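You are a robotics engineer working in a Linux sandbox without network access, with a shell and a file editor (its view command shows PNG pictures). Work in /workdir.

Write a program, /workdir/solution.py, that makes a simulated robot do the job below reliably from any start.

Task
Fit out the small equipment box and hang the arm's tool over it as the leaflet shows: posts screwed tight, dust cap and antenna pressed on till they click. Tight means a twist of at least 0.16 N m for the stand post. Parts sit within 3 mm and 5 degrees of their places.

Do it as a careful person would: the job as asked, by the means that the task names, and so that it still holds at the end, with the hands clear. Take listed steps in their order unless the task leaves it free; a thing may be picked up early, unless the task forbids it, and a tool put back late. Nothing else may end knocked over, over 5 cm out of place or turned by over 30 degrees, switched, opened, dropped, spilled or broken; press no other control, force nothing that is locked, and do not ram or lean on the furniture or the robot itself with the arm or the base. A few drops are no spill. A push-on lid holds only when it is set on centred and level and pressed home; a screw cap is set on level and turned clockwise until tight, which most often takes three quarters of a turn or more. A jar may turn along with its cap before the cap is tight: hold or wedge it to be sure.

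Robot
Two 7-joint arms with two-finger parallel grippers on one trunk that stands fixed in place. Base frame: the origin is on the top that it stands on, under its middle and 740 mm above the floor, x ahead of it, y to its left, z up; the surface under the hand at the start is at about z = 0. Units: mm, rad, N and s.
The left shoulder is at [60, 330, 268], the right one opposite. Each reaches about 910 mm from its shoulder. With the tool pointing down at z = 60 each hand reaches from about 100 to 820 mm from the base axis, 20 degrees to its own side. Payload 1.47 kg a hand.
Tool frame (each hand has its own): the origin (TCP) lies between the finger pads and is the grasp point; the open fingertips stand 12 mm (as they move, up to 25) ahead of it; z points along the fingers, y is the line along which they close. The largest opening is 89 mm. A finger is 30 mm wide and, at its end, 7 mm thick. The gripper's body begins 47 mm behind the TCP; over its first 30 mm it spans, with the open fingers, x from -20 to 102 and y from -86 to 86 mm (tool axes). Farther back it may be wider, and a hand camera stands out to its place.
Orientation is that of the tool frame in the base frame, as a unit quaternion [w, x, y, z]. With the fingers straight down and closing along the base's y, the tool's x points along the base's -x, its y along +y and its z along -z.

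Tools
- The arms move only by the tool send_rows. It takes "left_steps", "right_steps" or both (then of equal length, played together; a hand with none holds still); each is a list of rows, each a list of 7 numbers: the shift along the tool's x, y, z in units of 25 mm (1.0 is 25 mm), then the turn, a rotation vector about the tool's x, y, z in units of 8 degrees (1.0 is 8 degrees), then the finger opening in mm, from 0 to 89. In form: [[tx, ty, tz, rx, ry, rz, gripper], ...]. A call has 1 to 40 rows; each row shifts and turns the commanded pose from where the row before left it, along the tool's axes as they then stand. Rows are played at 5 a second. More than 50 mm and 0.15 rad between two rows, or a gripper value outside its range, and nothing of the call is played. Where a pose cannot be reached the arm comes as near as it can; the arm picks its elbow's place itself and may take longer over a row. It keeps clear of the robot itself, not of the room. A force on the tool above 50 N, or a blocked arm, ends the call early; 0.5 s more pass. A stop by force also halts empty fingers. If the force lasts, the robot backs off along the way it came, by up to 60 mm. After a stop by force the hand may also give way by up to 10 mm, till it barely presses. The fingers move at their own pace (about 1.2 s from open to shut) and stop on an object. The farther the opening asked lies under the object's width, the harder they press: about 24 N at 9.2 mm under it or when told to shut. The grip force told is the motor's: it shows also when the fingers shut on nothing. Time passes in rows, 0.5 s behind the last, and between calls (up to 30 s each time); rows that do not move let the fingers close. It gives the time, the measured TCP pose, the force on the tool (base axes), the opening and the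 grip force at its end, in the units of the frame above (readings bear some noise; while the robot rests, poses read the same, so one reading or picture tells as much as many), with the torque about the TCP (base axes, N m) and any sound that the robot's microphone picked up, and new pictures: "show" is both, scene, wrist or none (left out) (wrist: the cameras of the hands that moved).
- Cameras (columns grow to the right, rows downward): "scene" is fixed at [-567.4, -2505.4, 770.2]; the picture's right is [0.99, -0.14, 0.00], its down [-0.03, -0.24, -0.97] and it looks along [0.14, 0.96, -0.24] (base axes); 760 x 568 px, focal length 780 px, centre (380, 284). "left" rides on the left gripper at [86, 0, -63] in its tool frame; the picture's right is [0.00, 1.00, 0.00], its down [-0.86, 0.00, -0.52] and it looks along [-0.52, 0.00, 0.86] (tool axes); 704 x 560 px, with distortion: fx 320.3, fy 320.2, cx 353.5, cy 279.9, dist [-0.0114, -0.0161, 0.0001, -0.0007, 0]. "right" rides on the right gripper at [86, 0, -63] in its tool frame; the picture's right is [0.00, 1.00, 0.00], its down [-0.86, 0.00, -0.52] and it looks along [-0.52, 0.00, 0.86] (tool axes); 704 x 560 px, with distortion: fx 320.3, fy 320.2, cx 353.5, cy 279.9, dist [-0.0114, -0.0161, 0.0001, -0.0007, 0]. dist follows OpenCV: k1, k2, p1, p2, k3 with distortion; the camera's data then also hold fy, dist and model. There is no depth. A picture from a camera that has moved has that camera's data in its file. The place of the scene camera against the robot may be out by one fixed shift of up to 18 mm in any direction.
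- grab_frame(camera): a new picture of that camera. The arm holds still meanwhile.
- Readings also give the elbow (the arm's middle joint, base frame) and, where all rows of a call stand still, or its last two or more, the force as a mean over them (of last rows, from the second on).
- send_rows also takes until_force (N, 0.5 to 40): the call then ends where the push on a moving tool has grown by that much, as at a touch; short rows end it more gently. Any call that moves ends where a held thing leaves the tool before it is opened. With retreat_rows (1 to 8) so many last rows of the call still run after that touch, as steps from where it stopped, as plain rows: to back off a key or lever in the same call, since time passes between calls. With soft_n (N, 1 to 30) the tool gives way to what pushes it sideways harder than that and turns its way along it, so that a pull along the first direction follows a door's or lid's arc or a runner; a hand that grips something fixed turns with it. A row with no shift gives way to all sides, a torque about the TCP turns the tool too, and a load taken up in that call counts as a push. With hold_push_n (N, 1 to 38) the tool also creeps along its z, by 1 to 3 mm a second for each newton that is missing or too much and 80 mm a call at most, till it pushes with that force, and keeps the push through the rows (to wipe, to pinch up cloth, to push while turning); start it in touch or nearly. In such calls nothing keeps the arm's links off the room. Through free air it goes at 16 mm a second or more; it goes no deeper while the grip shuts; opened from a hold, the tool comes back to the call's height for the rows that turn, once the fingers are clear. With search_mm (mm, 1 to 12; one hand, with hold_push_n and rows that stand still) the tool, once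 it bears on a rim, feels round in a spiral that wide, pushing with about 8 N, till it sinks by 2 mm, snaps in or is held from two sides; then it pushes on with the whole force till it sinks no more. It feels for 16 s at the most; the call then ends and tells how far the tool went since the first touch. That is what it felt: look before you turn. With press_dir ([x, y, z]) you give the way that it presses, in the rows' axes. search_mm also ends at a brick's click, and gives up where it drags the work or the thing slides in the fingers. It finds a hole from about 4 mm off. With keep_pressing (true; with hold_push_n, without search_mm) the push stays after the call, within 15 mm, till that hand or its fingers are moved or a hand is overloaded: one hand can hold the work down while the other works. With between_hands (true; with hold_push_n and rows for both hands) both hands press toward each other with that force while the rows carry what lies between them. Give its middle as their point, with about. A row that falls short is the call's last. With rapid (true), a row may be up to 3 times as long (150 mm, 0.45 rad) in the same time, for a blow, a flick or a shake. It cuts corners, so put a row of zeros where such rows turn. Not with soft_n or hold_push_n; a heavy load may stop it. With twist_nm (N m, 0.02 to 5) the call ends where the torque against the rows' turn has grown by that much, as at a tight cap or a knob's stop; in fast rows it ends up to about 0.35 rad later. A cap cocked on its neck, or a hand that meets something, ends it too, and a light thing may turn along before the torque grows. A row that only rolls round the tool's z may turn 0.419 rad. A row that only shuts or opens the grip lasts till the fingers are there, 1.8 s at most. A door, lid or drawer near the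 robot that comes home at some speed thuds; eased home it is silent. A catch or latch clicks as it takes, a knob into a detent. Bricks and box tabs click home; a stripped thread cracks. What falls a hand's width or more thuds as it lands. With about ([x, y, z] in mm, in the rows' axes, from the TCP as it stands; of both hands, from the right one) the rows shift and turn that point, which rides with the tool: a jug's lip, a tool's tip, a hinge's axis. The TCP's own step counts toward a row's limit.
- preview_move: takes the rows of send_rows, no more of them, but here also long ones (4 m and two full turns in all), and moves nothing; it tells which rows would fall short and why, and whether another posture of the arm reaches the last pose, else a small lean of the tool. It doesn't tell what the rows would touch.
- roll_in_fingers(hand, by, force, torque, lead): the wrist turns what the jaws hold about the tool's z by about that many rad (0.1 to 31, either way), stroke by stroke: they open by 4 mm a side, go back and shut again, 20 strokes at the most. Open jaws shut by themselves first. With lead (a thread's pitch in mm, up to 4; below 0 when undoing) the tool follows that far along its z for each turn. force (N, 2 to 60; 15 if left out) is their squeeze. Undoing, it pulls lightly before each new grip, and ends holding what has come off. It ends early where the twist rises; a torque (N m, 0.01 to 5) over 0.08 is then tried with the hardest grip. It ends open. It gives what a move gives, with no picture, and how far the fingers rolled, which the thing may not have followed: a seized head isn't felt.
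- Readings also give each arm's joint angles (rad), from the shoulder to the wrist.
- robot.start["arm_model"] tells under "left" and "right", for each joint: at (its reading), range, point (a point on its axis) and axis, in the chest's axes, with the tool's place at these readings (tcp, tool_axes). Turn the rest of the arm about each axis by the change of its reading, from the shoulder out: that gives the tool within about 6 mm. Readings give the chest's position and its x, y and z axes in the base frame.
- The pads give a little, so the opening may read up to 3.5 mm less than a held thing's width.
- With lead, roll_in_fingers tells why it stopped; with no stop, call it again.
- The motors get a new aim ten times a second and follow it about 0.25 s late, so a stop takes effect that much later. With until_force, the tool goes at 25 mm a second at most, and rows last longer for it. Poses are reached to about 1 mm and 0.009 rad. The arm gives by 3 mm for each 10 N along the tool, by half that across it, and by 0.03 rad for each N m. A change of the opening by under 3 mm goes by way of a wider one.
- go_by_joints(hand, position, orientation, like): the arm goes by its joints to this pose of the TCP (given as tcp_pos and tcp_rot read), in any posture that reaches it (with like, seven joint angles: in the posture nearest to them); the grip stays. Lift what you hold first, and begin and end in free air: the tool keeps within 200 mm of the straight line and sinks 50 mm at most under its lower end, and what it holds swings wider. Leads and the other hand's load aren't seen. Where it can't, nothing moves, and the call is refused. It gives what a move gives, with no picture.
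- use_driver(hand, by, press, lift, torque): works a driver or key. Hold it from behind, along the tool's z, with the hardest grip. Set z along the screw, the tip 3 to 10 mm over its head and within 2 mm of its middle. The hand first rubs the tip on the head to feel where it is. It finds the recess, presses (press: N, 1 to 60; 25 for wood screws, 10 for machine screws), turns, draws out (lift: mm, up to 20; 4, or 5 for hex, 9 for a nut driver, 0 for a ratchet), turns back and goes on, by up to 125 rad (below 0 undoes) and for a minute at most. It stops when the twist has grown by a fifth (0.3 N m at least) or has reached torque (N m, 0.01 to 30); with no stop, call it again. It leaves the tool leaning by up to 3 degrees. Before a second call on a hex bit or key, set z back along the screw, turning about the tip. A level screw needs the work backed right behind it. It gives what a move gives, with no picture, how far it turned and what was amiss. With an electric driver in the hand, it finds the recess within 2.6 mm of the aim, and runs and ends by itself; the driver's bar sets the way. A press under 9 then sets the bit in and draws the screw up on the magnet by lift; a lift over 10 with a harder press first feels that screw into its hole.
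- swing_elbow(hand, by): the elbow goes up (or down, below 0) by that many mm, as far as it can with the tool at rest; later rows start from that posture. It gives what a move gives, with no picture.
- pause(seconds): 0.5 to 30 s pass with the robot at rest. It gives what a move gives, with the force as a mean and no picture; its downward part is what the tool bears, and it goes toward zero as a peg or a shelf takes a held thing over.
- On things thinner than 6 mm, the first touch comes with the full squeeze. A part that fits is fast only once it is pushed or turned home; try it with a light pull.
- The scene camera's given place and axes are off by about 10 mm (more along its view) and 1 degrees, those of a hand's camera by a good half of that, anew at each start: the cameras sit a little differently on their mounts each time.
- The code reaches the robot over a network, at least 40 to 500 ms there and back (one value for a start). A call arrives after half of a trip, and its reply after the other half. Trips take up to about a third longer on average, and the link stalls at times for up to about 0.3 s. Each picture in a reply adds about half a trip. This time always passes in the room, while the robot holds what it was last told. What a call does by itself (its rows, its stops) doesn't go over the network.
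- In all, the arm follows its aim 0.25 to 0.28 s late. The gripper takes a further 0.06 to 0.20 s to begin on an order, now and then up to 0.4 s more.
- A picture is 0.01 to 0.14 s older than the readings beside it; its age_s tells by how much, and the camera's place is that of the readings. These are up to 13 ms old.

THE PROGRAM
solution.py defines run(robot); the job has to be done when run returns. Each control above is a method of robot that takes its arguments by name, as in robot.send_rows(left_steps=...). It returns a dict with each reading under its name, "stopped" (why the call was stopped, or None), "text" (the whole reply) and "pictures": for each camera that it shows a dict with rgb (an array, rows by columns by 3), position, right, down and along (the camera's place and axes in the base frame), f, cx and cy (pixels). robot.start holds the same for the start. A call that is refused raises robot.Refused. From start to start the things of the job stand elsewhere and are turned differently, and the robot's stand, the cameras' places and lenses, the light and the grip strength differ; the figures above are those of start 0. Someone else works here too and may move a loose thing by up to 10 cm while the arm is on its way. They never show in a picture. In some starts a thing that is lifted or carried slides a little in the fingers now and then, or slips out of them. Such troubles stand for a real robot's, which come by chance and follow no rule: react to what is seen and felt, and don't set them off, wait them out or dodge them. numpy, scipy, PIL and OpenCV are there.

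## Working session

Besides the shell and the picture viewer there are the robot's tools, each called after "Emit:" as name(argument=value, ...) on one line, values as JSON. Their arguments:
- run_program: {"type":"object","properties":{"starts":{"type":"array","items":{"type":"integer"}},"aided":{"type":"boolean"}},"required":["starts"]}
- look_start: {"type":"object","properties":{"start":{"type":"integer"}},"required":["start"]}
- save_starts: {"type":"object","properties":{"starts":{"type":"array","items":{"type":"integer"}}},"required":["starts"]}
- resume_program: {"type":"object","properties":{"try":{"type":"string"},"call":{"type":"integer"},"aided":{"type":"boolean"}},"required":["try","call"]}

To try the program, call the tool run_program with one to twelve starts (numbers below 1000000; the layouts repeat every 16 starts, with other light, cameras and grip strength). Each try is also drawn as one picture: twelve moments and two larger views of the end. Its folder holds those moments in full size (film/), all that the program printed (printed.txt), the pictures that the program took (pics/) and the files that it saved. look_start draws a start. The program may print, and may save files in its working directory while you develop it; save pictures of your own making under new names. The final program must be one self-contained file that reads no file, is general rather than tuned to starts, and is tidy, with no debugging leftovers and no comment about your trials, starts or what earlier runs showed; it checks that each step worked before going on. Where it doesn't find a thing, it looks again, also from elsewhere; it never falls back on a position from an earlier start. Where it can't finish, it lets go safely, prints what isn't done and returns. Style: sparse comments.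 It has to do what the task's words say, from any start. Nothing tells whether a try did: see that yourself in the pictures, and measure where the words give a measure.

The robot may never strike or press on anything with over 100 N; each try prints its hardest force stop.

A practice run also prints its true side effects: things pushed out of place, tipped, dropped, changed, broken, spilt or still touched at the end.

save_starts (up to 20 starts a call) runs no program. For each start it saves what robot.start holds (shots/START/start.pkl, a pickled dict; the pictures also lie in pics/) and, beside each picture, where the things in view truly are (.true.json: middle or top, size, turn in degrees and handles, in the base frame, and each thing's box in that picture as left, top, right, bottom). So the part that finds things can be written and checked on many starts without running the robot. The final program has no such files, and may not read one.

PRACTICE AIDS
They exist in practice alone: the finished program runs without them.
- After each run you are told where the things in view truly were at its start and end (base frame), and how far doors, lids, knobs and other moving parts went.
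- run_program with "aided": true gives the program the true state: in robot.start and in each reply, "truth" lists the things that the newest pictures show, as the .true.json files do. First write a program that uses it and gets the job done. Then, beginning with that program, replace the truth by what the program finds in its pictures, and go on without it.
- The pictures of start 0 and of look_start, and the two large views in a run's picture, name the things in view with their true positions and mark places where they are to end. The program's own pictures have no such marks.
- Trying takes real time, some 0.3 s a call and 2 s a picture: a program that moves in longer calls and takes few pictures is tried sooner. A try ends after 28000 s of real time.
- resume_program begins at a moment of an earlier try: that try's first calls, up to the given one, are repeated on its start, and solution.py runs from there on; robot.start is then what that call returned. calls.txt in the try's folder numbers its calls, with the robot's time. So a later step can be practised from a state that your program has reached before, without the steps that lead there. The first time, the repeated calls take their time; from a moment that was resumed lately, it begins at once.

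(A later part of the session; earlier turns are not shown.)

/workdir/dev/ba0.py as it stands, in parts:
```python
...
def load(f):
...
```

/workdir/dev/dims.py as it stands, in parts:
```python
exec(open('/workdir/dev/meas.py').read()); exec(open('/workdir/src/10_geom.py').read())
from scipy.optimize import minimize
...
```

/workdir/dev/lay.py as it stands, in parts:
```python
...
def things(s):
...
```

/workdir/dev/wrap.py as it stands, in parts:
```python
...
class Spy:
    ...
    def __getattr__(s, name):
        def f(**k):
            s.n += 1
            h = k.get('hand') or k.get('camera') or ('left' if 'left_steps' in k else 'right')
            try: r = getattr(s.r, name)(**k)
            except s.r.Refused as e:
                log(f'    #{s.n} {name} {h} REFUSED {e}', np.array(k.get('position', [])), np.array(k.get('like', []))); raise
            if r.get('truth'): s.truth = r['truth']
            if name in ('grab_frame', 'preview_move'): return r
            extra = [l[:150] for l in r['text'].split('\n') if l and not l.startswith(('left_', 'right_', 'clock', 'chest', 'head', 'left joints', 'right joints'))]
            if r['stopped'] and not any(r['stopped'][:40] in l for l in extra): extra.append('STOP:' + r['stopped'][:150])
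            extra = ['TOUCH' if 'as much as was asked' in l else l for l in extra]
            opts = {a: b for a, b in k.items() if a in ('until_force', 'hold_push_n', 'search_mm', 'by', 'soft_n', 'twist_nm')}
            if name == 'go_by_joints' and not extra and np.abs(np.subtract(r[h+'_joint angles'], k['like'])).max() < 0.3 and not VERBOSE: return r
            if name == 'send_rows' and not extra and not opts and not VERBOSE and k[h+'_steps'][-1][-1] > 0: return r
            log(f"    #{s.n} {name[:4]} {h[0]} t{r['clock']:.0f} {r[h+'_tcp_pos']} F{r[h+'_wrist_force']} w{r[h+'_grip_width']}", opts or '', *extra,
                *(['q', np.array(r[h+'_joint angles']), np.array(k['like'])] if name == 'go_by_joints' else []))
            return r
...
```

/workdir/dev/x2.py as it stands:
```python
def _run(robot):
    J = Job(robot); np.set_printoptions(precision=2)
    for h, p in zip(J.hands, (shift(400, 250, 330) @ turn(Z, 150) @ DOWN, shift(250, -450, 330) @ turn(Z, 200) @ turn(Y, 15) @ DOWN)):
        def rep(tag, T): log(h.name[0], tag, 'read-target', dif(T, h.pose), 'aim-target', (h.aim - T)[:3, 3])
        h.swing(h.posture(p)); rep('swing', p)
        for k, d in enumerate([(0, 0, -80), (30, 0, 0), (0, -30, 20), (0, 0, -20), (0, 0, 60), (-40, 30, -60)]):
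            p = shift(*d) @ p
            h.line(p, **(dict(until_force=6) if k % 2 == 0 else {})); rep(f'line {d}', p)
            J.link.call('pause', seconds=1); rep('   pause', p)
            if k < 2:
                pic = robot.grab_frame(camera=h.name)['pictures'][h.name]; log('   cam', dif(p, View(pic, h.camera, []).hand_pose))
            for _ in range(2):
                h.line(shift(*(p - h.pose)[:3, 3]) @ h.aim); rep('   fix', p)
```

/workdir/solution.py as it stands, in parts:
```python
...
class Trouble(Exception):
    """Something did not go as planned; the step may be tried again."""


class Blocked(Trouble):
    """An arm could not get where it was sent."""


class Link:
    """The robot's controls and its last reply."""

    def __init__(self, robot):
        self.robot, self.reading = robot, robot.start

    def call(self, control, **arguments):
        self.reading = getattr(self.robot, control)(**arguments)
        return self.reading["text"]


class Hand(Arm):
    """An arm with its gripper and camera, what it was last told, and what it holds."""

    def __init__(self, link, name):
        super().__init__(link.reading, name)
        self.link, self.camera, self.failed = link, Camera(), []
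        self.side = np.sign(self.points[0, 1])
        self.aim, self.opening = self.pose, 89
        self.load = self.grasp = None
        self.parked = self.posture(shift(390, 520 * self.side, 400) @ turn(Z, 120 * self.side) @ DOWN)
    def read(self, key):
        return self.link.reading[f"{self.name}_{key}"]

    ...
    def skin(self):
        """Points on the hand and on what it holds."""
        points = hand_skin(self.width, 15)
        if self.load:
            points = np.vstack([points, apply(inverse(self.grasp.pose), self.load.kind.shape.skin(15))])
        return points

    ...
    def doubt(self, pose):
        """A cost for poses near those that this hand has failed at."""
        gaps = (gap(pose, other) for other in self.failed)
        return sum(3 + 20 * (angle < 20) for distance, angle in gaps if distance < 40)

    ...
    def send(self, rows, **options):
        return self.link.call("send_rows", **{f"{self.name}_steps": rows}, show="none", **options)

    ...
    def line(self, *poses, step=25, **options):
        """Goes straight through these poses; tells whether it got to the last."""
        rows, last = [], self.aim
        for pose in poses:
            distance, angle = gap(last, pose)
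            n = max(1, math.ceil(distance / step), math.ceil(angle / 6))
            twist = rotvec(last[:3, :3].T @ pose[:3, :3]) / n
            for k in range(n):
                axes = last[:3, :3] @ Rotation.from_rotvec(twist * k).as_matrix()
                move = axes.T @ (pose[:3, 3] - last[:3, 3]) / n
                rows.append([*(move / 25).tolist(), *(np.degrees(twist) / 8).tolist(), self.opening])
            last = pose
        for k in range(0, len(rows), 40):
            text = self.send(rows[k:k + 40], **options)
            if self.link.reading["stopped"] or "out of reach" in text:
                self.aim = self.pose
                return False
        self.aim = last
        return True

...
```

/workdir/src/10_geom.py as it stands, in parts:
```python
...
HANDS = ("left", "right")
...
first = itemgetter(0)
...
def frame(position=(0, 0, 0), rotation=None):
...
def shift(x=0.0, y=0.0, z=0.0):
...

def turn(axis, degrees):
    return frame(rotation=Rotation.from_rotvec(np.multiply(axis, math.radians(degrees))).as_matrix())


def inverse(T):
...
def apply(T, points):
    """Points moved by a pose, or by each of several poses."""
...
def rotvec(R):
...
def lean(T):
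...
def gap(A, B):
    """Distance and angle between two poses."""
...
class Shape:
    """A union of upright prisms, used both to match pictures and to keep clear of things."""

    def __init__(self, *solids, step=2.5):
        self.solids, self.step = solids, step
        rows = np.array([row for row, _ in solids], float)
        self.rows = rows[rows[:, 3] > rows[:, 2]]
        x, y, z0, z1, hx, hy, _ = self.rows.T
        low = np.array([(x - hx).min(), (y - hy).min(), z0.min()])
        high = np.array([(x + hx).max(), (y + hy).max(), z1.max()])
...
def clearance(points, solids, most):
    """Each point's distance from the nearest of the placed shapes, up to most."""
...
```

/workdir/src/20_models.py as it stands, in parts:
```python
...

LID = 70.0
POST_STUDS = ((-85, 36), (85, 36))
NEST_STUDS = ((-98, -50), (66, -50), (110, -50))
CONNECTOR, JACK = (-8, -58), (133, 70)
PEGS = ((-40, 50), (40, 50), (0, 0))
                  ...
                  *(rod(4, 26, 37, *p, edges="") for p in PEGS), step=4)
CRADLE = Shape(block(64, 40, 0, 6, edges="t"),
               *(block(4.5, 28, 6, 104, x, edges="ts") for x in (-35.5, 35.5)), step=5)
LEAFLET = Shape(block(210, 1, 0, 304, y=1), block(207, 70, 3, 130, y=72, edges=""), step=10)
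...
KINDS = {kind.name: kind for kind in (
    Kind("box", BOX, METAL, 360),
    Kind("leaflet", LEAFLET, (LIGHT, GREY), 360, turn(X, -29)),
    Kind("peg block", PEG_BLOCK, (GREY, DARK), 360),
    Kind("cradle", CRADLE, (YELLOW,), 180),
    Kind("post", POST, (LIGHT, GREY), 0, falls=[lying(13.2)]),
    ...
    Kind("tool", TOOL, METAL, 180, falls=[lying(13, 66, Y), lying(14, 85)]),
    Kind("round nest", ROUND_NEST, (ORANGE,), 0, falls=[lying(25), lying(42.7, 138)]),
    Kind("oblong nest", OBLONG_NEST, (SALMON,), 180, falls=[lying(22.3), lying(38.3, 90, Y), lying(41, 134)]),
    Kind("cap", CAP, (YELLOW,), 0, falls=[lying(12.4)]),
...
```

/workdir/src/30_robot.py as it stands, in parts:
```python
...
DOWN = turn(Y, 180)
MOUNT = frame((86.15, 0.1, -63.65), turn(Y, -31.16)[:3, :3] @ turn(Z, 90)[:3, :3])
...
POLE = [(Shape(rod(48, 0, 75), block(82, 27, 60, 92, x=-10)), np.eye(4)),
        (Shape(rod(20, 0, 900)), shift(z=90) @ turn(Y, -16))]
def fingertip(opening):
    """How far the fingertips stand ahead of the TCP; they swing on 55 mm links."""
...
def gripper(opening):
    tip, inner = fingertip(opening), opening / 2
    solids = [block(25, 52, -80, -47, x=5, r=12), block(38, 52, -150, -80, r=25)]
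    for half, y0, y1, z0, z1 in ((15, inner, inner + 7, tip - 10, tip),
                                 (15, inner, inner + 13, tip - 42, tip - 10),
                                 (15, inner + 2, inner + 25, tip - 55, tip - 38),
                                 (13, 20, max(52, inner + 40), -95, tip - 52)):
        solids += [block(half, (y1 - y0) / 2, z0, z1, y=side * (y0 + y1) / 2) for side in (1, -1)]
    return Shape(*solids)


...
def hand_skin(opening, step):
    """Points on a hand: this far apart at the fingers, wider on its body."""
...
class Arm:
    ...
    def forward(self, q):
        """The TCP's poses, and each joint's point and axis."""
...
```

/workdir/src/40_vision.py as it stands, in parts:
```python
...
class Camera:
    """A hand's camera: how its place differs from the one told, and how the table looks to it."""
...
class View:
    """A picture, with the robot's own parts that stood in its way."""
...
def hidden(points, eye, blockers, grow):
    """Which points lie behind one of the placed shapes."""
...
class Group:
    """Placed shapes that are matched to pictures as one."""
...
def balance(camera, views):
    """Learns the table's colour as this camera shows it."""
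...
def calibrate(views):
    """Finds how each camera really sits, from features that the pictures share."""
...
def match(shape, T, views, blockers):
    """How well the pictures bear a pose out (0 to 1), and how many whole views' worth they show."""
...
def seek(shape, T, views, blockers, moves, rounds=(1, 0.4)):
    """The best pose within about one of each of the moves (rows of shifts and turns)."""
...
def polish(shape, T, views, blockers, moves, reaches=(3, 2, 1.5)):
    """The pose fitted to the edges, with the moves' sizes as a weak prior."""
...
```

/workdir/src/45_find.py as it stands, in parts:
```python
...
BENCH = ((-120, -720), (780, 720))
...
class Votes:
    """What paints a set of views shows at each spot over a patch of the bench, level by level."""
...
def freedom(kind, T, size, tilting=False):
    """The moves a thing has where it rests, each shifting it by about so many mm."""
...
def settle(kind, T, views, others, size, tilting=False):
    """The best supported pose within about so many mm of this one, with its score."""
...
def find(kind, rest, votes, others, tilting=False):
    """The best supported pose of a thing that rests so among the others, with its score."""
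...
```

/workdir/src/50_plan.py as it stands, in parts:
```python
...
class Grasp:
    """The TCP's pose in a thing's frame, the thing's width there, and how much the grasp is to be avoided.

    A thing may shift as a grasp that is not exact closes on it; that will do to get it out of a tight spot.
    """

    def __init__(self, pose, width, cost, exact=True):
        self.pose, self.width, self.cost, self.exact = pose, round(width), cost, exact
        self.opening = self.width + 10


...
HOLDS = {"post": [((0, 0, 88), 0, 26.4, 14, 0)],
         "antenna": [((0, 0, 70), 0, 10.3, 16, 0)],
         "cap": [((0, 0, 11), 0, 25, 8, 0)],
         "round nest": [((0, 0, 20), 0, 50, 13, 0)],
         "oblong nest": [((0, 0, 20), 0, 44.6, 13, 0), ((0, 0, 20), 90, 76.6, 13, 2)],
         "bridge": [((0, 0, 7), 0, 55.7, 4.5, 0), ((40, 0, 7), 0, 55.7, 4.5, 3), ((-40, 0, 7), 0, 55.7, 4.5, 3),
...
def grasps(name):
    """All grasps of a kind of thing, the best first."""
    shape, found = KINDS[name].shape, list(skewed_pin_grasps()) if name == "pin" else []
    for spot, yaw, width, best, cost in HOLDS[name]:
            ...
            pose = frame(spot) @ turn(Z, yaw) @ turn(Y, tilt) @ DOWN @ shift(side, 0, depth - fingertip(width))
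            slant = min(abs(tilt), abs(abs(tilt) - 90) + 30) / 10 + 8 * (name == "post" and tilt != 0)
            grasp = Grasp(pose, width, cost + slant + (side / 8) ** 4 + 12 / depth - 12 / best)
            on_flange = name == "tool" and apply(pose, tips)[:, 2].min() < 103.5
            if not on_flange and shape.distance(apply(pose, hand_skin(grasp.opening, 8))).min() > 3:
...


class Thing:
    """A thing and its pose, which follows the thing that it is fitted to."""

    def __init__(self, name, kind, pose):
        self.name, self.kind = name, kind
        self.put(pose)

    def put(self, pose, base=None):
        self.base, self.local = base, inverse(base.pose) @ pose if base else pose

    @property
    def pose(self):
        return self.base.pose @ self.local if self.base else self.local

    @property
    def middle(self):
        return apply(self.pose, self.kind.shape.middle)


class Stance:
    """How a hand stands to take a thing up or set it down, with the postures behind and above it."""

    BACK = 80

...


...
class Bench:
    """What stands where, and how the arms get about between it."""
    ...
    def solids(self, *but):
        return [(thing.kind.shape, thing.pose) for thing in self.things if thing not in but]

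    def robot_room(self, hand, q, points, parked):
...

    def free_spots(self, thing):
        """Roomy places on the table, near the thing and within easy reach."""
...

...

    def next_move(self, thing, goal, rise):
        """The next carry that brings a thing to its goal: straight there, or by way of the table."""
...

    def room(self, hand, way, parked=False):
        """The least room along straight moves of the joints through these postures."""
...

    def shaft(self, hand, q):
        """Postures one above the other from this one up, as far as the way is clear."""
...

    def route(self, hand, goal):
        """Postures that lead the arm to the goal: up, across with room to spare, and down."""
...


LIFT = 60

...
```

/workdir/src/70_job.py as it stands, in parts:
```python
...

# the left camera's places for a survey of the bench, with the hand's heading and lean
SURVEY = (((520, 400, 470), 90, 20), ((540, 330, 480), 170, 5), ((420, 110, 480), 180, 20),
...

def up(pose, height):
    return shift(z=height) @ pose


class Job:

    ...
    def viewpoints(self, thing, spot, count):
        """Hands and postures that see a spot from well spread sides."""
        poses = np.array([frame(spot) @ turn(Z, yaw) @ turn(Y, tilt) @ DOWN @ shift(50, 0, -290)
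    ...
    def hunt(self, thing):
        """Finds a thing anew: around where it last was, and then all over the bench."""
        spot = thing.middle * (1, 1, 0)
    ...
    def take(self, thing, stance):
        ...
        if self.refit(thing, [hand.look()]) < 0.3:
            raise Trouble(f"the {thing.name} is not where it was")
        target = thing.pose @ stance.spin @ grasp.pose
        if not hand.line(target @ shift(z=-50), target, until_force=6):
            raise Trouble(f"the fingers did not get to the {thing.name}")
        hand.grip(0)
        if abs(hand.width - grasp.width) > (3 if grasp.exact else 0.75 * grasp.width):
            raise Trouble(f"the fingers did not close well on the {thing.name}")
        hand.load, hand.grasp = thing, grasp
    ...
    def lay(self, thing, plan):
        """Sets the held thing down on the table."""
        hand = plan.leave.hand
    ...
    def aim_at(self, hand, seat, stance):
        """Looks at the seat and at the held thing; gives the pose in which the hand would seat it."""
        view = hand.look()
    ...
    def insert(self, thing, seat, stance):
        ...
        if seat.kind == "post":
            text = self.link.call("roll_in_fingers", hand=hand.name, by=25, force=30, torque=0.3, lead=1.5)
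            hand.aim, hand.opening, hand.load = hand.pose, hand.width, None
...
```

View /workdir/pics/m.png

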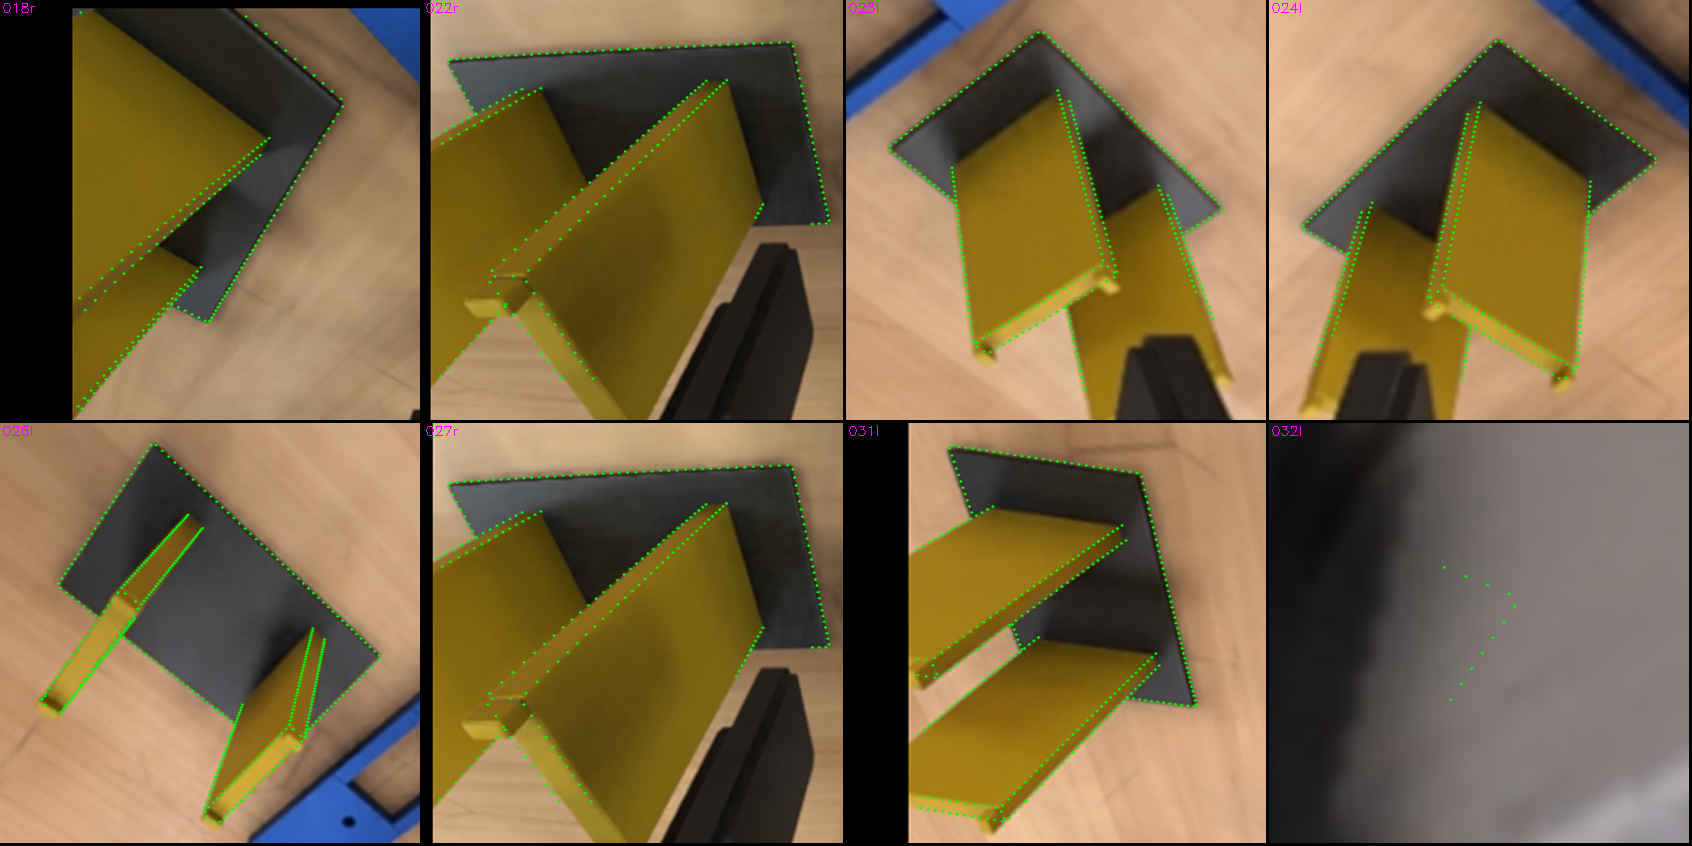

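```bash
cd /workdir && python - <<'E'
def sub(f,a,b):
    s=open(f).read(); assert s.count(a)==1,(f,a,s.count(a)); open(f,'w').write(s.replace(a,b))
m='src/20_models.py'
sub(m,'''CRADLE = Shape(block(64, 40, 0, 6, edges="t"),
               *(block(4.5, 28, 6, 104, x, edges="ts") for x in (-35.5, 35.5)), step=5)''','''CRADLE = Shape(block(64.6, 40.2, 0, 2.5, edges="t"),
               *(block(3.8, 28, 2.5, 100, x, edges="ts") for x in (-35, 35)),
               *(block(3.8, 2.5, 100, 106, x, y, edges="") for x in (-35, 35) for y in (-25.5, 25.5)), step=5)''')
sub('src/30_robot.py','max(52, inner + 40)','52 + 0.76 * inner')
p='src/50_plan.py'
sub(p,'''    A thing may shift as a grasp that is not exact closes on it; that will do to get it out of a tight spot.''',
'''    A grasp that is not exact will do to set a thing down elsewhere, but not to fit it.''')
sub(p,''' / 10 + 8 * (name == "post" and tilt != 0)
            grasp = Grasp(pose, width, cost + slant + (side / 8) ** 4 + 12 / depth - 12 / best)
''',''' / 10
            grasp = Grasp(pose, width, cost + slant + (side / 8) ** 4 + 12 / depth - 12 / best,
                          name != "post" or tilt == side == 0)
''')
s=open(p).read(); a=s.index('class Thing:'); b=s.index('class Stance:')
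s=s[:a]+'''class Thing:
    """A thing and its pose, which follows the thing that it stands on."""

    def __init__(self, kind):
        self.kind, self.name, self.lost = kind, kind.name, True
        self.base = self.local = self.seat = None

    def put(self, pose, base=None):
        self.base, self.local, self.lost = base, inverse(base.pose) @ pose if base else pose, False

    def rides(self, other):
        return self is other or bool(self.base and self.base.rides(other))

    @property
    def pose(self):
        return self.base.pose @ self.local if self.base else self.local

    @property
    def middle(self):
        return apply(self.pose, self.kind.shape.middle)


'''+s[b:]
open(p,'w').write(s)
sub(p,'''        return [(thing.kind.shape, thing.pose) for thing in self.things if thing not in but]
''','''        return [(thing.kind.shape, thing.pose) for thing in self.things if not thing.lost and thing not in but]

    def the(self, name):
        return next(thing for thing in self.things if thing.name == name)

    def riders(self, base):
        return [thing for thing in self.things if thing.rides(base)]
''')
s=open(p).read(); a=s.index('    def free_spots'); b=s.index('    def next_move')
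s=s[:a]+'''    def free_places(self, thing):
        """Roomy spots on the table, near the thing and within easy reach; for each, its poses there."""
        kind = thing.kind
        spots = np.mgrid[200:601:20, -560:561:20, 0:1].reshape(3, -1).T.astype(float)
        room = clearance(spots + 20 * Z, self.solids(thing) + self.fixed, 85 + kind.shape.radius)
        reach = np.min([np.linalg.norm(spots - hand.foot[1][:3, 3], axis=1) for hand in self.hands], 0)
        merit = room - 0.1 * np.linalg.norm(spots - thing.middle, axis=1) - 0.3 * np.abs(reach - 350)
        merit[room < min(45 + kind.shape.radius, 20 + room.max() / 1.5)] = -np.inf
        yaws = range(0, 360 if lean(kind.rest) > 1 else kind.symmetry or 1, 90)
        for _ in range(4):
            if merit.max() > -np.inf:
                spot = spots[merit.argmax()]
                merit[np.linalg.norm(spots - spot, axis=1) < 200] = -np.inf
                yield [frame(spot) @ turn(Z, yaw) @ kind.rest for yaw in yaws]

    def relay(self, thing, goal, rise, limit, later):
        """A way to set the thing down elsewhere, from where it goes to its goal on the bench as it is later."""
        best = None
        for poses in self.free_places(thing):
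            for pose in poses:
                onward = later.plan(thing, pose, goal, rise, min(limit - 1, 14))
                there = onward and self.plan(thing, thing.pose, pose, LIFT, limit - onward.cost, False)
                if there:
                    best, limit = there, there.cost + onward.cost
            if best:
                break
        return best

'''+s[b:]
a=s.index('    def route('); b=s.index('LIFT = 60')
s=s[:a]+'''    def route(self, hand, goal, detour=0):
        """Postures that lead the arm to the goal: up, across with room to spare, and down."""
        start = hand.joints
        if not detour and self.room(hand, [start, goal]) >= self.MARGIN:
            return [start, goal]
        shafts = self.shaft(hand, start), self.shaft(hand, goal)
        heights = [hand.forward(np.array(shaft))[0][:, 2, 3] for shaft in shafts]
        for level in [*np.arange(min(h[0] for h in heights) + 20, 480, 40), np.inf]:
            ends = [s[:1 + min((h < level).sum(), len(s) - 1)] for s, h in zip(shafts, heights)]
            up, down = ([*end[:-1:3], end[-1]] for end in ends)
            if not detour and self.room(hand, [up[-1], down[-1]]) >= self.MARGIN:
                return up + down[::-1]
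        across = self.detour(hand, up[-1], down[-1], detour)
        return across and up[:-1] + across + down[-2::-1]

    def detour(self, hand, start, goal, seed):
        """A way between two postures, found by branching out from both of them at random."""
        need = min(self.MARGIN, *(self.room(hand, [q, q]) - 3 for q in (start, goal)))
        random, trees = np.random.default_rng(seed), ([[start]], [[goal]])

        def closest(tree, q):
            return min(tree, key=lambda way: np.linalg.norm(way[-1] - q) + 0.5 * len(way))

        for k in range(600):
            via = start + random.uniform(0.1, 0.9) * (goal - start) + min(k / 100, 1.2) * random.uniform(-1, 1, 7)
            via = np.clip(via, hand.low + 0.15, hand.high - 0.15)
            if abs(via[5]) < 0.3 or via[3] < 0.7 or self.room(hand, [via, via]) < need:
                continue
            ways = [closest(tree, via) for tree in trees]
            clear = [self.room(hand, [way[-1], via]) >= need for way in ways]
            if all(clear):
                return ways[0] + [via] + ways[1][::-1]
            for tree, way in itertools.compress(zip(trees, ways), clear):
                tree.append(way + [via])
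        return None

    def follow(self, hand, q):
        for detour in range(4):
            way = self.route(hand, q, detour)
            if not way:
                break
            if all(hand.swing(posture) for posture in way[1:]):
                return
        raise Blocked(f"the {hand.name} arm found no way")

    def park(self, hand):
        if np.abs(hand.joints - hand.parked).max() > 0.3:
            self.follow(hand, hand.parked)

    def travel(self, hand, q):
        """Takes a hand to a posture, with the other one out of the way."""
        self.park(self.hands[1 - self.hands.index(hand)])
        self.follow(hand, q)


'''+s[b:]
open(p,'w').write(s)
E
cat > src/60_hand.py <<'E'


# ---------------------------------------------------------------- working a hand

class Trouble(Exception):
    """Something did not go as planned; the step may be tried again."""


class Blocked(Trouble):
    """An arm could not get where it was sent."""


class Changed(Trouble):
    """Things no longer stand as the plan had them."""


class Link:
    """The robot's controls, its last reply, and whether the last thing heard was a part snapping home."""

    def __init__(self, robot):
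        self.robot, self.reading, self.snapped = robot, robot.start, False

    def call(self, control, **arguments):
        reply = getattr(self.robot, control)(**arguments)
        for sound in re.findall("snap|click|pop", " ".join(re.findall("heard:.*", reply.get("text", "")))):
            self.snapped = sound != "pop"
        if "left_tcp_pos" in reply:
            self.reading = reply
        return reply


class Hand(Arm):
    """An arm with its gripper and camera, what it was last told, and what it holds."""

    def __init__(self, link, name):
        super().__init__(link.reading, name)
        self.link, self.camera, self.failed = link, Camera(), []
        self.side = np.sign(self.points[0, 1])
        self.aim, self.opening = self.pose, 89
        self.load = self.grasp = self.taken_at = None
        self.parked = self.posture(shift(390, 520 * self.side, 400) @ turn(Z, 120 * self.side) @ DOWN)

    def read(self, key):
        return self.link.reading[f"{self.name}_{key}"]

    @property
    def pose(self):
        w, x, y, z = self.read("tcp_rot")
        return frame(self.read("tcp_pos"), Rotation.from_quat([x, y, z, w]).as_matrix())

    @property
    def joints(self):
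        return np.array(self.read("joint angles"))

    @property
    def width(self):
        return min(max(round(self.read("grip_width")), 0), 89)

    @property
    def load_pose(self):
        return self.pose @ inverse(self.grasp.pose)

    @property
    def skin(self):
        """Points on the hand and on what it holds."""
        points = hand_skin(self.width, 15)
        if self.load:
            points = np.vstack([points, apply(inverse(self.grasp.pose), self.load.kind.shape.skin(15))])
        return points

    def posture(self, pose):
        (postures,), (strains,) = self.postures(pose[None])
        return postures[strains.argmin()] if strains.min() < np.inf else None

    def doubt(self, pose):
        """A cost for poses near those that this hand has failed at."""
        gaps = (gap(pose, other) for other in self.failed)
        return sum(2 + 10 * (angle < 20) for distance, angle in gaps if distance < 30)

    def look(self):
        view = View(self.link.call("grab_frame", camera=self.name)["pictures"][self.name], self.camera, POLE)
        view.robot_parts = POLE + [(gripper(self.width), view.hand_pose)]
        return view

    def send(self, rows, **options):
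        return self.link.call("send_rows", **{f"{self.name}_steps": rows}, show="none", **options)

    def grip(self, opening):
        self.opening = min(opening, 89)
        self.send([[0, 0, 0, 0, 0, 0, self.opening]])

    def check_load(self):
        """Follows the load, and tells if it has left the fingers."""
        if not self.load:
            return
        self.load.put(self.load_pose)
        if abs(self.width - self.grasp.width) > 3:
            self.grip(0)
            if self.width < 4:
                thing, self.load = self.load, None
                thing.lost = True
                raise Trouble(f"the {thing.name} slipped out of the fingers")
            self.grasp = Grasp(self.grasp.pose, self.width, self.grasp.cost, self.grasp.exact)

    def line(self, *poses, step=25, **options):
        """Goes straight through these poses; tells whether it got to the last."""
        rows, last = [], self.aim
        for pose in poses:
            distance, angle = gap(last, pose)
            n = max(1, math.ceil(distance / step), math.ceil(angle / 6))
            twist = rotvec(last[:3, :3].T @ pose[:3, :3]) / n
            for k in range(n):
                axes = last[:3, :3] @ Rotation.from_rotvec(twist * k).as_matrix()
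                move = axes.T @ (pose[:3, 3] - last[:3, 3]) / n
                rows.append([*(move / 25).tolist(), *(np.degrees(twist) / 8).tolist(), self.opening])
            last = pose
        replies = (self.send(rows[k:k + 40], **options) for k in range(0, len(rows), 40))
        arrived = not any(reply["stopped"] or "out of reach" in reply["text"] for reply in replies)
        self.aim = last if arrived else self.pose
        self.check_load()
        return arrived

    def feel(self, *poses, step=10, force=5):
        """Goes from pose to pose until it touches something, making up for the error seen at each."""
        lag = np.zeros(3)
        for pose in poses:
            if not self.line(shift(*lag) @ pose, step=step, until_force=force):
                return False
            lag = np.clip(lag + 0.7 * (pose - self.pose)[:3, 3], -2.5, 2.5)
        return True

    def press(self, force, **options):
        """Pushes straight down with so many newtons, and then eases any sideways strain."""
        self.send([[0, 0, 0, 0, 0, 0, self.opening]] * 4, hold_push_n=force,
                  press_dir=(-self.pose[2, :3]).tolist(), **options)
        self.aim = self.pose
        self.check_load()
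        for _ in range(3):
            strain = np.multiply(self.read("wrist_force"), (1, 1, 0))
            if np.linalg.norm(strain) > 4:
                self.line(shift(*0.2 * strain) @ self.aim)
                self.aim = self.pose

    def roll(self, by, **options):
        reply = self.link.call("roll_in_fingers", hand=self.name, by=by, force=30,
                               lead=math.copysign(PITCH, by), **options)
        self.aim, self.opening = self.pose, self.width
        return reply["text"]

    def swing(self, q):
        """Goes by its joints to this posture, in parts where the tool would stray; tells whether it may."""
        postures = np.linspace(self.joints, q, 9)
        path = self.forward(postures)[0]
        places = path[:, :3, 3]
        stray = np.linalg.norm(places - np.linspace(places[0], places[-1], 9), axis=1).max()
        if stray > 140 or places[:, 2].min() < places[[0, -1], 2].min() - 30:
            return self.swing(max(postures[[4, 3, 5]], key=lambda via: min(abs(via[5]), 0.4))) and self.swing(q)
        x, y, z, w = Rotation.from_matrix(path[-1, :3, :3]).as_quat().tolist()
        try:
            reply = self.link.call("go_by_joints", hand=self.name, position=places[-1].tolist(),
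                                   orientation=[w, x, y, z], like=q.tolist())
        except self.link.robot.Refused:
            return False
        arrived = not reply["stopped"] and gap(self.pose, path[-1])[0] < 10
        self.aim = path[-1] if arrived else self.pose
        self.check_load()
        if not arrived:
            raise Blocked(f"the {self.name} arm was stopped on its way")
        return True
E
cat > src/70_scout.py <<'E'


# ---------------------------------------------------------------- looking

# the left camera's places for a survey of the bench, with the hand's heading and lean
SURVEY = (((520, 400, 470), 90, 20), ((540, 330, 480), 170, 5), ((420, 110, 480), 180, 20),
          ((330, 130, 450), 140, -5), ((230, 110, 470), 230, 20), ((260, 480, 470), 200, 15),
          ((330, 300, 470), 290, 0))
STOCK = ("box", "leaflet", "peg block", "cradle", "post", "post", "antenna", "bridge", "tool",
         "round nest", "oblong nest", "cap", "pin", "pin")
# how well pictures bear out a pose that is wrong, that may be right, and that is right
BELIED, LIKELY, SURE = 0.18, 0.33, 0.48


class Scout:
    """Finds out with the hands' cameras what stands where."""

    def __init__(self, bench):
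        self.bench, self.hands = bench, bench.hands

    def others(self, thing):
        return self.bench.solids(*self.bench.riders(thing)) + self.bench.fixed

    def look_from(self, stops):
        views = []
        for hand, q in stops:
            try:
                if q is not None:
                    self.bench.travel(hand, q)
                    views.append(hand.look())
            except Blocked:
                continue
        return views

    def survey(self, aside=np.eye(4)):
        return self.look_from(
            (hand, hand.posture(shift(x, y * hand.side, z) @ turn(Z, yaw * hand.side) @ aside @ turn(Y, tilt)
                                @ DOWN @ frame(-MOUNT[:3, 3])))
            for hand in self.hands for (x, y, z), yaw, tilt in SURVEY)

    def viewpoints(self, spot, count, blockers, distance=290):
        """Hands and postures that see a spot from well spread sides."""
        poses = np.array([frame(spot) @ turn(Z, yaw) @ turn(Y, tilt) @ DOWN @ shift(50, 0, -distance)
                          for tilt in (10, -10, 30) for yaw in range(0, 360, 45)])
        options, chosen = [], []
        for hand in self.hands:
            for pose, postures, strains in zip(poses, *hand.postures(poses)):
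                q, eye = postures[strains.argmin()], apply(pose, MOUNT[:3, 3])
                if strains.min() < 4 and self.bench.room(hand, [q, q], True) >= Bench.MARGIN:
                    blocked = hidden(spot + np.array([[0, 0, 5]]), eye, blockers, 0)[0]
                    options.append((strains.min() + 3 * blocked + 3 * bool(hand.load), hand, q, eye))

        def cost(option):
            strain, hand, _, eye = option
            return strain + sum(max(4 - np.linalg.norm(eye - e) / 40, 0) + 0.5 * (h is not hand)
                                for _, h, _, e in chosen)

        while options and len(chosen) < count:
            chosen.append(options.pop(int(np.argmin([cost(option) for option in options]))))
        return sorted(((hand, q) for _, hand, q, _ in chosen), key=lambda stop: (stop[0].name, stop[1][6]))

    def take_stock(self):
        for hand in self.hands:
            hand.line(up(hand.aim, max(410 - hand.aim[2, 3], 0)), step=40)
        views = self.survey()
        calibrate(views)
        for hand in self.hands:
            balance(hand.camera, [view for view in views if view.camera is hand.camera])
        self.bench.things = [Thing(KINDS[name]) for name in STOCK]
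        votes = Votes(views)
        if not all([self.locate(thing, votes) for thing in self.bench.things]):
            self.comb()

    def candidates(self, thing, votes):
        """Scores and poses of a thing, and what it would stand on, the likeliest places first."""
        kind, others = thing.kind, self.others(thing)
        box, block = self.bench.the("box"), self.bench.the("peg block")
        if thing.local is not None and thing.lost is False:
            yield *settle(kind, thing.pose, votes.views, others, 4, thing.base is box), thing.base
        if kind.name in ("post", "antenna") and not block.lost:
            poses = [block.pose @ shift(*peg, 26) for peg in PEGS]
            free = [T for T in poses if clearance(apply(T, [(0, 0, 30)]), others, 10)[0] > 5]
            yield *max((settle(kind, T, votes.views, others, 1.5) for T in free), key=first), block
        floors = [(None, 0)] + [(base, z) for base, z in ((box, LID), (block, 26))
                                if kind.name in HOLDS and not base.lost]
        for base, z in floors:
            found = [find(kind, up(rest, z), votes, others, rest is not kind.rest)
                     for rest in (kind.rest, *kind.falls)]
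            yield *max(found, key=first), base

    def locate(self, thing, votes):
        """Looks for a thing in pictures; tells whether it is there."""
        best = 0.0, None, None
        for found in self.candidates(thing, votes):
            best = max(best, found, key=first)
            if best[0] > SURE:
                break
        thing.lost = best[0] < LIKELY
        if not thing.lost:
            thing.put(*best[1:])
        return not thing.lost

    def belied(self, thing, views):
        """Whether pictures show a loose thing's place well, but not the thing."""
        if thing.lost or thing.seat or any(hand.load is thing for hand in self.hands):
            return False
        score, shown = match(thing.kind.shape, thing.pose, views, self.bench.solids(thing) + self.bench.fixed)
        return score < BELIED and shown > 0.35

    def review(self, views, patch, wanted=None):
        """Locates anew what is lost or has been moved."""
        votes = Votes(views, patch)
        for thing in self.bench.things:
            if thing is wanted or thing.lost or self.belied(thing, views):
                self.locate(thing, votes)

    def comb(self):
        """Looks over the whole bench again, from other places each time, until all is found."""
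        for aside in (shift(20, 0, -20) @ turn(Z, 25), shift(-20, 0, -40) @ turn(Z, -25)):
            self.review(self.survey(aside), BENCH)
            lost = [thing.name for thing in self.bench.things if thing.lost and thing.name not in ("leaflet", "cradle")]
            if not lost:
                return
        raise Hopeless(f"the {lost[0]} is nowhere to be seen")

    def hunt(self, thing):
        """Finds a thing anew: around where it last was, and then all over the bench."""
        spot = thing.middle * (1, 1, thing.rides(self.bench.the("box")))
        views = self.look_from(self.viewpoints(spot, 4, self.others(thing)))
        reach = 200 + thing.kind.shape.radius
        self.review(views, (spot[:2] - reach, spot[:2] + reach), thing)
        if any(other.lost for other in self.bench.things):
            self.comb()

    def refit(self, thing, view, size=5):
        """Corrects a loose thing's pose from a close picture; tells how well that bears it out."""
        score, pose = settle(thing.kind, thing.pose, [view], self.others(thing), size)
        if score > LIKELY:
            thing.put(pose, thing.base)
        return score

    def confirm(self, thing, view):
        """Corrects the well known pose of a thing and what is fitted to it: a little, unless it has clearly changed."""
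        kind, pose, others = thing.kind, thing.pose, self.others(thing)
        group = Group([(part.kind.shape, inverse(pose) @ part.pose)
                       for part in self.bench.riders(thing) if not part.lost])
        kept = polish(group, pose, [view], others, freedom(kind, pose, 0.15))
        moved = seek(group, pose, [view], others, freedom(kind, pose, 5))
        moved = polish(group, moved, [view], others, freedom(kind, pose, 3))
        (score, shown), (gain, _) = (match(group, T, [view], others) for T in (kept, moved))
        if max(score, gain) > LIKELY:
            thing.put(moved if gain > score + 0.12 else kept, thing.base)
        return max(score, gain) > LIKELY or shown < 0.05

    def refit_load(self, hand, view):
        """Corrects how a thing sits in the fingers: it may have slid down, and swung about the pads."""
        tool, grasp, shape = view.hand_pose, hand.grasp, hand.load.kind.shape
        pose, across = tool @ inverse(grasp.pose), tool[:3, 1]
        arm = apply(pose, shape.middle) - apply(tool, (0, 0, fingertip(grasp.width) - 7))
        down_when_taken = tool[:3, :3] @ hand.taken_at[2, :3]
        slides = np.c_[[1.5 * Z, 1.5 * down_when_taken, 0.3 * across], np.zeros((3, 3))]
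        swing = 2 * np.r_[np.cross(across, arm) * math.radians(1), across]
        best = match(shape, pose, [view], [])[0], pose
        for moves, margin in ((slides, 0.05), (np.vstack([slides, swing]), 0.1)):
            for reach in (4, 12) if best[0] < LIKELY else (4,):
                fit = polish(shape, seek(shape, pose, [view], [], reach * moves), [view], [], moves)
                score = match(shape, fit, [view], [])[0]
                if score > max(best[0] + margin, LIKELY):
                    best = score, fit
        hand.grasp = Grasp(inverse(best[1]) @ tool, grasp.width, grasp.cost, grasp.exact)
        hand.load.put(best[1])
        return best[0]

    def seated(self, thing, pose, views):
        """Whether pictures show a thing at its seat, neither beside nor above it. Notes where it is."""
        kind, others, fits = thing.kind, self.bench.solids(thing) + self.bench.fixed, []
        play = 2.5 if kind.name == "tool" else 1
        for height in (0, 5, 10, 15):
            T = seek(kind.shape, up(pose, height), views, others, freedom(kind, pose, play))
            T = polish(kind.shape, T, views, others, freedom(kind, pose, play / 5))
            astray = max(gap(T, up(pose, height))[0] - 1.5 * play, 0)
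            fits.append((match(kind.shape, T, views, others)[0] - 0.1 * astray - 0.03 * bool(height), height, T))
        score, height, T = max(fits, key=first)
        thing.put(T, thing.base)
        return score > LIKELY and not height
E
cat > src/80_job.py <<'E'


# ---------------------------------------------------------------- the job

class Seat:
    """A thing's place: its kind, what it goes on, its pose there, and how far above that it first meets it."""

    def __init__(self, name, base, pose, entry):
        self.name, self.base, self.pose, self.entry, self.rise = name, base, pose, entry, entry + 45


SEATS = [*(Seat("post", "box", shift(*stud, LID), 13) for stud in POST_STUDS),
         Seat("round nest", "box", shift(-98, -50, LID), 10),
         Seat("oblong nest", "box", shift(88, -50, LID), 10),
         Seat("antenna", "box", shift(*JACK, 76), 10),
         Seat("cap", "box", shift(*CONNECTOR, 88), 12),
         Seat("bridge", "box", shift(0, 36, 175.8), 18),
         Seat("tool", "bridge", shift(z=12 - 94.3), 95),
         *(Seat("pin", "tool", shift(x, 0, 101.8), 21) for x in (-45, 45))]
THREAD, TIGHT = 5, 0.3


class Job:

    def __init__(self, robot):
        self.link = Link(robot)
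        self.hands = [Hand(self.link, name) for name in HANDS]
        self.bench = Bench(self.hands)
        self.scout = Scout(self.bench)

    def goal(self, seat):
        return self.bench.the(seat.base).pose @ seat.pose

    def loose(self, name):
        return [thing for thing in self.bench.things if thing.name == name and not thing.seat]

    def open_seats(self):
        return [seat for seat in SEATS if not any(thing.seat is seat for thing in self.bench.things)]

    # ------------------------------------------------------------ taking up and setting down

    def check_round(self, view, spot):
        """Makes sure that the things about a spot are still where they were."""
        for thing in self.bench.things:
            near = not thing.lost and np.linalg.norm(thing.middle - spot) < 200 + thing.kind.shape.radius
            if near and self.scout.belied(thing, [view]):
                self.look_for(thing)
                raise Changed(f"the {thing.name} has been moved")

    def look_for(self, thing):
        for hand in self.hands:
            if hand.pose[2, 3] < 250:
                hand.line(up(hand.aim, 60), until_force=6)
        self.scout.hunt(thing)

    def take(self, thing, stance):
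        hand, grasp = stance.hand, stance.grasp
        hand.grip(grasp.opening)
        self.bench.travel(hand, stance.behind)
        view = hand.look()
        if self.scout.refit(thing, view) < LIKELY:
            raise Trouble(f"the {thing.name} is not where it was")
        self.check_round(view, thing.middle)
        target = thing.pose @ stance.spin @ grasp.pose
        if max(gap(target, stance.pose)) > 4:
            raise Changed(f"the {thing.name} lies differently")
        if not hand.feel(*(target @ shift(z=-d) for d in (45, 18, 0)), step=15, force=6):
            hand.failed.append(stance.pose)
            hand.line(target @ shift(z=-Stance.BACK))
            raise Trouble(f"the fingers did not get to the {thing.name}")
        hand.grip(0)
        if abs(hand.width - grasp.width) > (3 if grasp.exact else 0.7 * grasp.width):
            hand.failed.append(stance.pose)
            hand.grip(grasp.opening)
            self.back_off(hand)
            raise Trouble(f"the fingers did not close well on the {thing.name}")
        if thing.name == "post" and thing.base is self.bench.the("box") and grasp.exact:
            hand.roll(-2 * math.pi * (THREAD + 1) / PITCH)
            hand.grip(0)
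        offset = (inverse(target) @ hand.pose)[:3, 3] * (1, 0, 1)
        hand.load, hand.taken_at = thing, hand.pose
        hand.grasp = Grasp(grasp.pose @ shift(*offset), hand.width, grasp.cost, grasp.exact)
        if not hand.line(up(hand.aim, LIFT), step=15, until_force=15):
            self.release(hand, hand.load_pose, None)
            raise Trouble(f"the {thing.name} did not come up")

    def back_off(self, hand):
        hand.line(hand.aim @ shift(z=-15), hand.aim @ shift(z=-Stance.BACK), step=15)

    def release(self, hand, pose, base):
        thing, hand.load = hand.load, None
        hand.grip(hand.width + 9)
        thing.put(pose, base)
        self.back_off(hand)

    def lay(self, hand, pose, stance):
        """Sets the held thing down on the table."""
        thing = hand.load
        self.bench.travel(hand, stance.above)
        view = hand.look()
        self.check_round(view, pose[:3, 3])
        if thing.name != "pin":
            self.scout.refit_load(hand, view)
        target = pose @ stance.spin @ hand.grasp.pose
        hand.feel(up(target, 20), up(target, -3), step=6, force=3)
        self.release(hand, pose, None)
        if self.scout.refit(thing, hand.look(), 10) < SURE:
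            self.look_for(thing)

    def put_down(self, hand):
        """Sets the held thing down wherever that can be done."""
        for pose in itertools.chain(*self.bench.free_places(hand.load)):
            stance = self.bench.stance(hand, hand.load, hand.grasp, pose, LIFT, 25)
            try:
                if stance:
                    return self.lay(hand, pose, stance)
            except (Blocked, Changed):
                if not hand.load:
                    return None
        raise Hopeless(f"there is no place to set the {hand.load.name} down")

    # ------------------------------------------------------------ fitting

    def aim_at(self, hand, seat, stance):
        """Looks at the seat and at the held thing; gives the pose in which the hand would seat it."""
        view = hand.look()
        self.scout.refit_load(hand, view)
        for name in dict.fromkeys(("box", seat.base)):
            if not self.scout.confirm(self.bench.the(name), view):
                self.look_for(self.bench.the(name))
                raise Changed(f"the {name} has been moved")
        target = self.goal(seat) @ stance.spin @ hand.grasp.pose
        if max(gap(target, stance.pose)) > 8:
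            raise Changed(f"the {seat.name} or its seat has shifted")
        return target

    def insert(self, hand, seat, stance):
        """Lowers the held thing onto its seat, feeling for the way in where it has to."""
        self.bench.travel(hand, stance.above)
        target = self.aim_at(hand, seat, stance)
        hand.feel(up(target, seat.entry + 14))
        target = self.aim_at(hand, seat, stance)
        self.link.snapped = False
        heights = [seat.entry + 8, seat.entry + 3, *range(seat.entry - 15, 20, -30), -3]
        hand.feel(*(up(target, height) for height in heights), step=4)

        def short(by):
            return not self.link.snapped and hand.pose[2, 3] - target[2, 3] > by + THREAD * (seat.name == "post")

        if short(1.5):
            hand.press(9)
        if short(3):
            hand.press(10, search_mm=4)
        if short(3):
            hand.line(up(hand.aim, target[2, 3] + seat.rise - hand.aim[2, 3]), step=10, until_force=15)
            raise Changed(f"the {seat.name} did not go in")

    def fasten(self, hand, seat):
        """Screws or presses the held thing home, where it needs that; tells whether it is fast."""
        if seat.name == "post":
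            return any("rose to the torque" in hand.roll(25, torque=TIGHT) for _ in range(2))
        for force in (10, 16, 22) if seat.name in ("antenna", "cap") else ():
            if not self.link.snapped:
                hand.press(force)
        return True

    def deliver(self, hand, seat, stance):
        thing = hand.load
        for _ in range(3):
            try:
                self.insert(hand, seat, stance)
                break
            except (Blocked, Changed) as trouble:
                hand.failed += [stance.pose] * isinstance(trouble, Blocked)
                stance = self.bench.stance(hand, thing, hand.grasp, self.goal(seat), seat.rise, 25)
                if not stance:
                    raise Trouble(f"the {thing.name} cannot be brought to its seat") from trouble
        else:
            raise Trouble(f"the {thing.name} does not go in")
        fast = self.fasten(hand, seat)
        pose = self.goal(seat) @ stance.spin
        self.release(hand, pose, self.bench.the(seat.base))
        if not fast or seat.name in ("antenna", "cap") and not self.link.snapped:
            raise Trouble(f"the {thing.name} is not fast")
        if not self.scout.seated(thing, pose, [hand.look()]):
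            views = self.scout.look_from(self.scout.viewpoints(thing.middle, 3, self.scout.others(thing), 200))
            self.scout.confirm(self.bench.the("box"), views[0])
            if not self.scout.seated(thing, self.goal(seat) @ stance.spin, views):
                raise Trouble(f"the {thing.name} is not in its place")
        thing.seat = seat

    def next_move(self, seat):
        """The thing to fetch for a seat, and its next carry: straight there, or by way of the table."""
        goal, best, limit = self.goal(seat), None, 30
        for thing in self.loose(seat.name):
            if thing.base is self.bench.the(seat.base):
                return thing, self.bench.plan(thing, thing.pose, goal, seat.rise, 40), goal
        for thing in self.loose(seat.name):
            plan = self.bench.plan(thing, thing.pose, goal, seat.rise, limit)
            if plan:
                best, limit = (thing, plan, goal), plan.cost
        for thing in self.loose(seat.name) if limit > 12 else ():
            plan = self.bench.relay(thing, goal, seat.rise, limit if best else 50, self.bench)
            if plan:
                return thing, plan, goal
        return best or (self.loose(seat.name)[0], None, goal)

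    def carry(self, thing, plan, seat=None):
        """Carries a thing to its seat or to another place; after trouble the hands are empty and all is found."""
        hand = plan.take.hand
        try:
            self.take(thing, plan.take)
            if seat:
                self.deliver(hand, seat, plan.leave)
            else:
                self.lay(hand, plan.goal, plan.leave)
        except Trouble as trouble:
            if isinstance(trouble, Blocked) and not hand.load:
                hand.failed.append(plan.take.pose)
            elif hand.load or not isinstance(trouble, Changed):
                self.recover(hand, thing)

    def recover(self, hand, thing):
        try:
            if hand.load:
                return self.put_down(hand)
        except Trouble:
            pass
        return self.look_for(thing)

    def fit(self, seat):
        for _ in range(8):
            thing, plan, goal = self.next_move(seat)
            if not plan:
                break
            self.carry(thing, plan, seat if plan.goal is goal else None)
            if thing.seat:
                return
        raise Hopeless(f"the {seat.name} could not be fitted")

    def free_pins(self):
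        """Moves aside those pins that the finished stand would leave hard to get at."""
        later, seat = Bench(self.hands), SEATS[-1]
        later.things = [thing for thing in self.bench.things if thing.name == "pin" or thing.name not in HOLDS]
        for other in SEATS[:-2]:
            later.things.append(Thing(KINDS[other.name]))
            later.things[-1].put(later.the(other.base).pose @ other.pose)
        goal = later.the(seat.base).pose @ seat.pose
        for pin in self.loose("pin"):
            for _ in range(4):
                direct = later.plan(pin, pin.pose, goal, seat.rise, 30)
                if direct and direct.cost < 12:
                    break
                late = later.relay(pin, goal, seat.rise, direct.cost if direct else 50, later) or direct
                early = self.bench.relay(pin, goal, seat.rise, late.cost if late else 50, later)
                if not early:
                    break
                self.carry(pin, early)

    def inspect(self):
        """Looks the whole stand over; what is not in its place counts as not fitted."""
        box = self.bench.the("box")
        views = self.scout.look_from(self.scout.viewpoints(apply(box.pose, (0, 0, 130)), 4, []))
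        for view in views:
            self.scout.confirm(box, view)
        for thing in self.bench.riders(box):
            score, shown = match(thing.kind.shape, thing.pose, views, self.bench.solids(thing))
            if thing.seat and score < BELIED and shown > 0.35:
                thing.seat = None
                self.look_for(thing)

    def work(self):
        self.scout.take_stock()
        self.free_pins()
        for _ in range(2):
            for seat in self.open_seats():
                self.fit(seat)
            self.inspect()
            if not self.open_seats():
                break

    def finish(self):
        """Lets go of anything still held, low over the table if it has no better place, and clears the hands away."""
        for hand in self.hands:
            try:
                if hand.load:
                    hand.feel(up(hand.aim, -hand.aim[2, 3]), force=4)
                    self.release(hand, hand.load_pose, None)
            except Trouble:
                hand.grip(89)
        for hand in self.hands:
            try:
                self.bench.park(hand)
            except Trouble:
                hand.line(up(hand.aim, 100), until_force=6)


def run(robot):
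    job = Job(robot)
    try:
        job.work()
    except (Trouble, Hopeless, robot.Refused) as reason:
        print(f"Stopped: {reason}.")
    job.finish()
    undone = [seat.name for seat in job.open_seats()]
    print(f"Not fitted: {', '.join(undone)}." if undone else "The box is fitted out and the tool hangs over it.")
E
git -C /workdir status >/dev/null 2>&1; mv src/70_job.py /tmp/70_job_old.py
python - <<'E'
def sub(f,a,b):
    s=open(f).read(); assert s.count(a)==1,(f,a,s.count(a)); open(f,'w').write(s.replace(a,b))
import os; os.chdir('/workdir')
sub('src/10_geom.py','def turn(axis, degrees):','def up(pose, height):\n    return shift(z=height) @ pose\n\n\ndef turn(axis, degrees):')
sub('src/20_models.py','LID = 70.0\n','LID, PITCH = 70.0, 1.5\n')
sub('src/60_hand.py','class Link:','class Hopeless(Exception):\n    """The job cannot go on."""\n\n\nclass Link:')
s=open('src/50_plan.py').read(); a=s.index('    def next_move'); b=s.index('    def room(')
open('src/50_plan.py','w').write(s[:a]+s[b:])
E
python -m pyflakes --version; cat src/*.py > /tmp/s.py; python -m pyflakes /tmp/s.py; python -c "
import sys; sys.path.insert(0,'/tmp'); import s"
```

```text
python3.13: No module named pyflakes
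python3.13: No module named pyflakes
```

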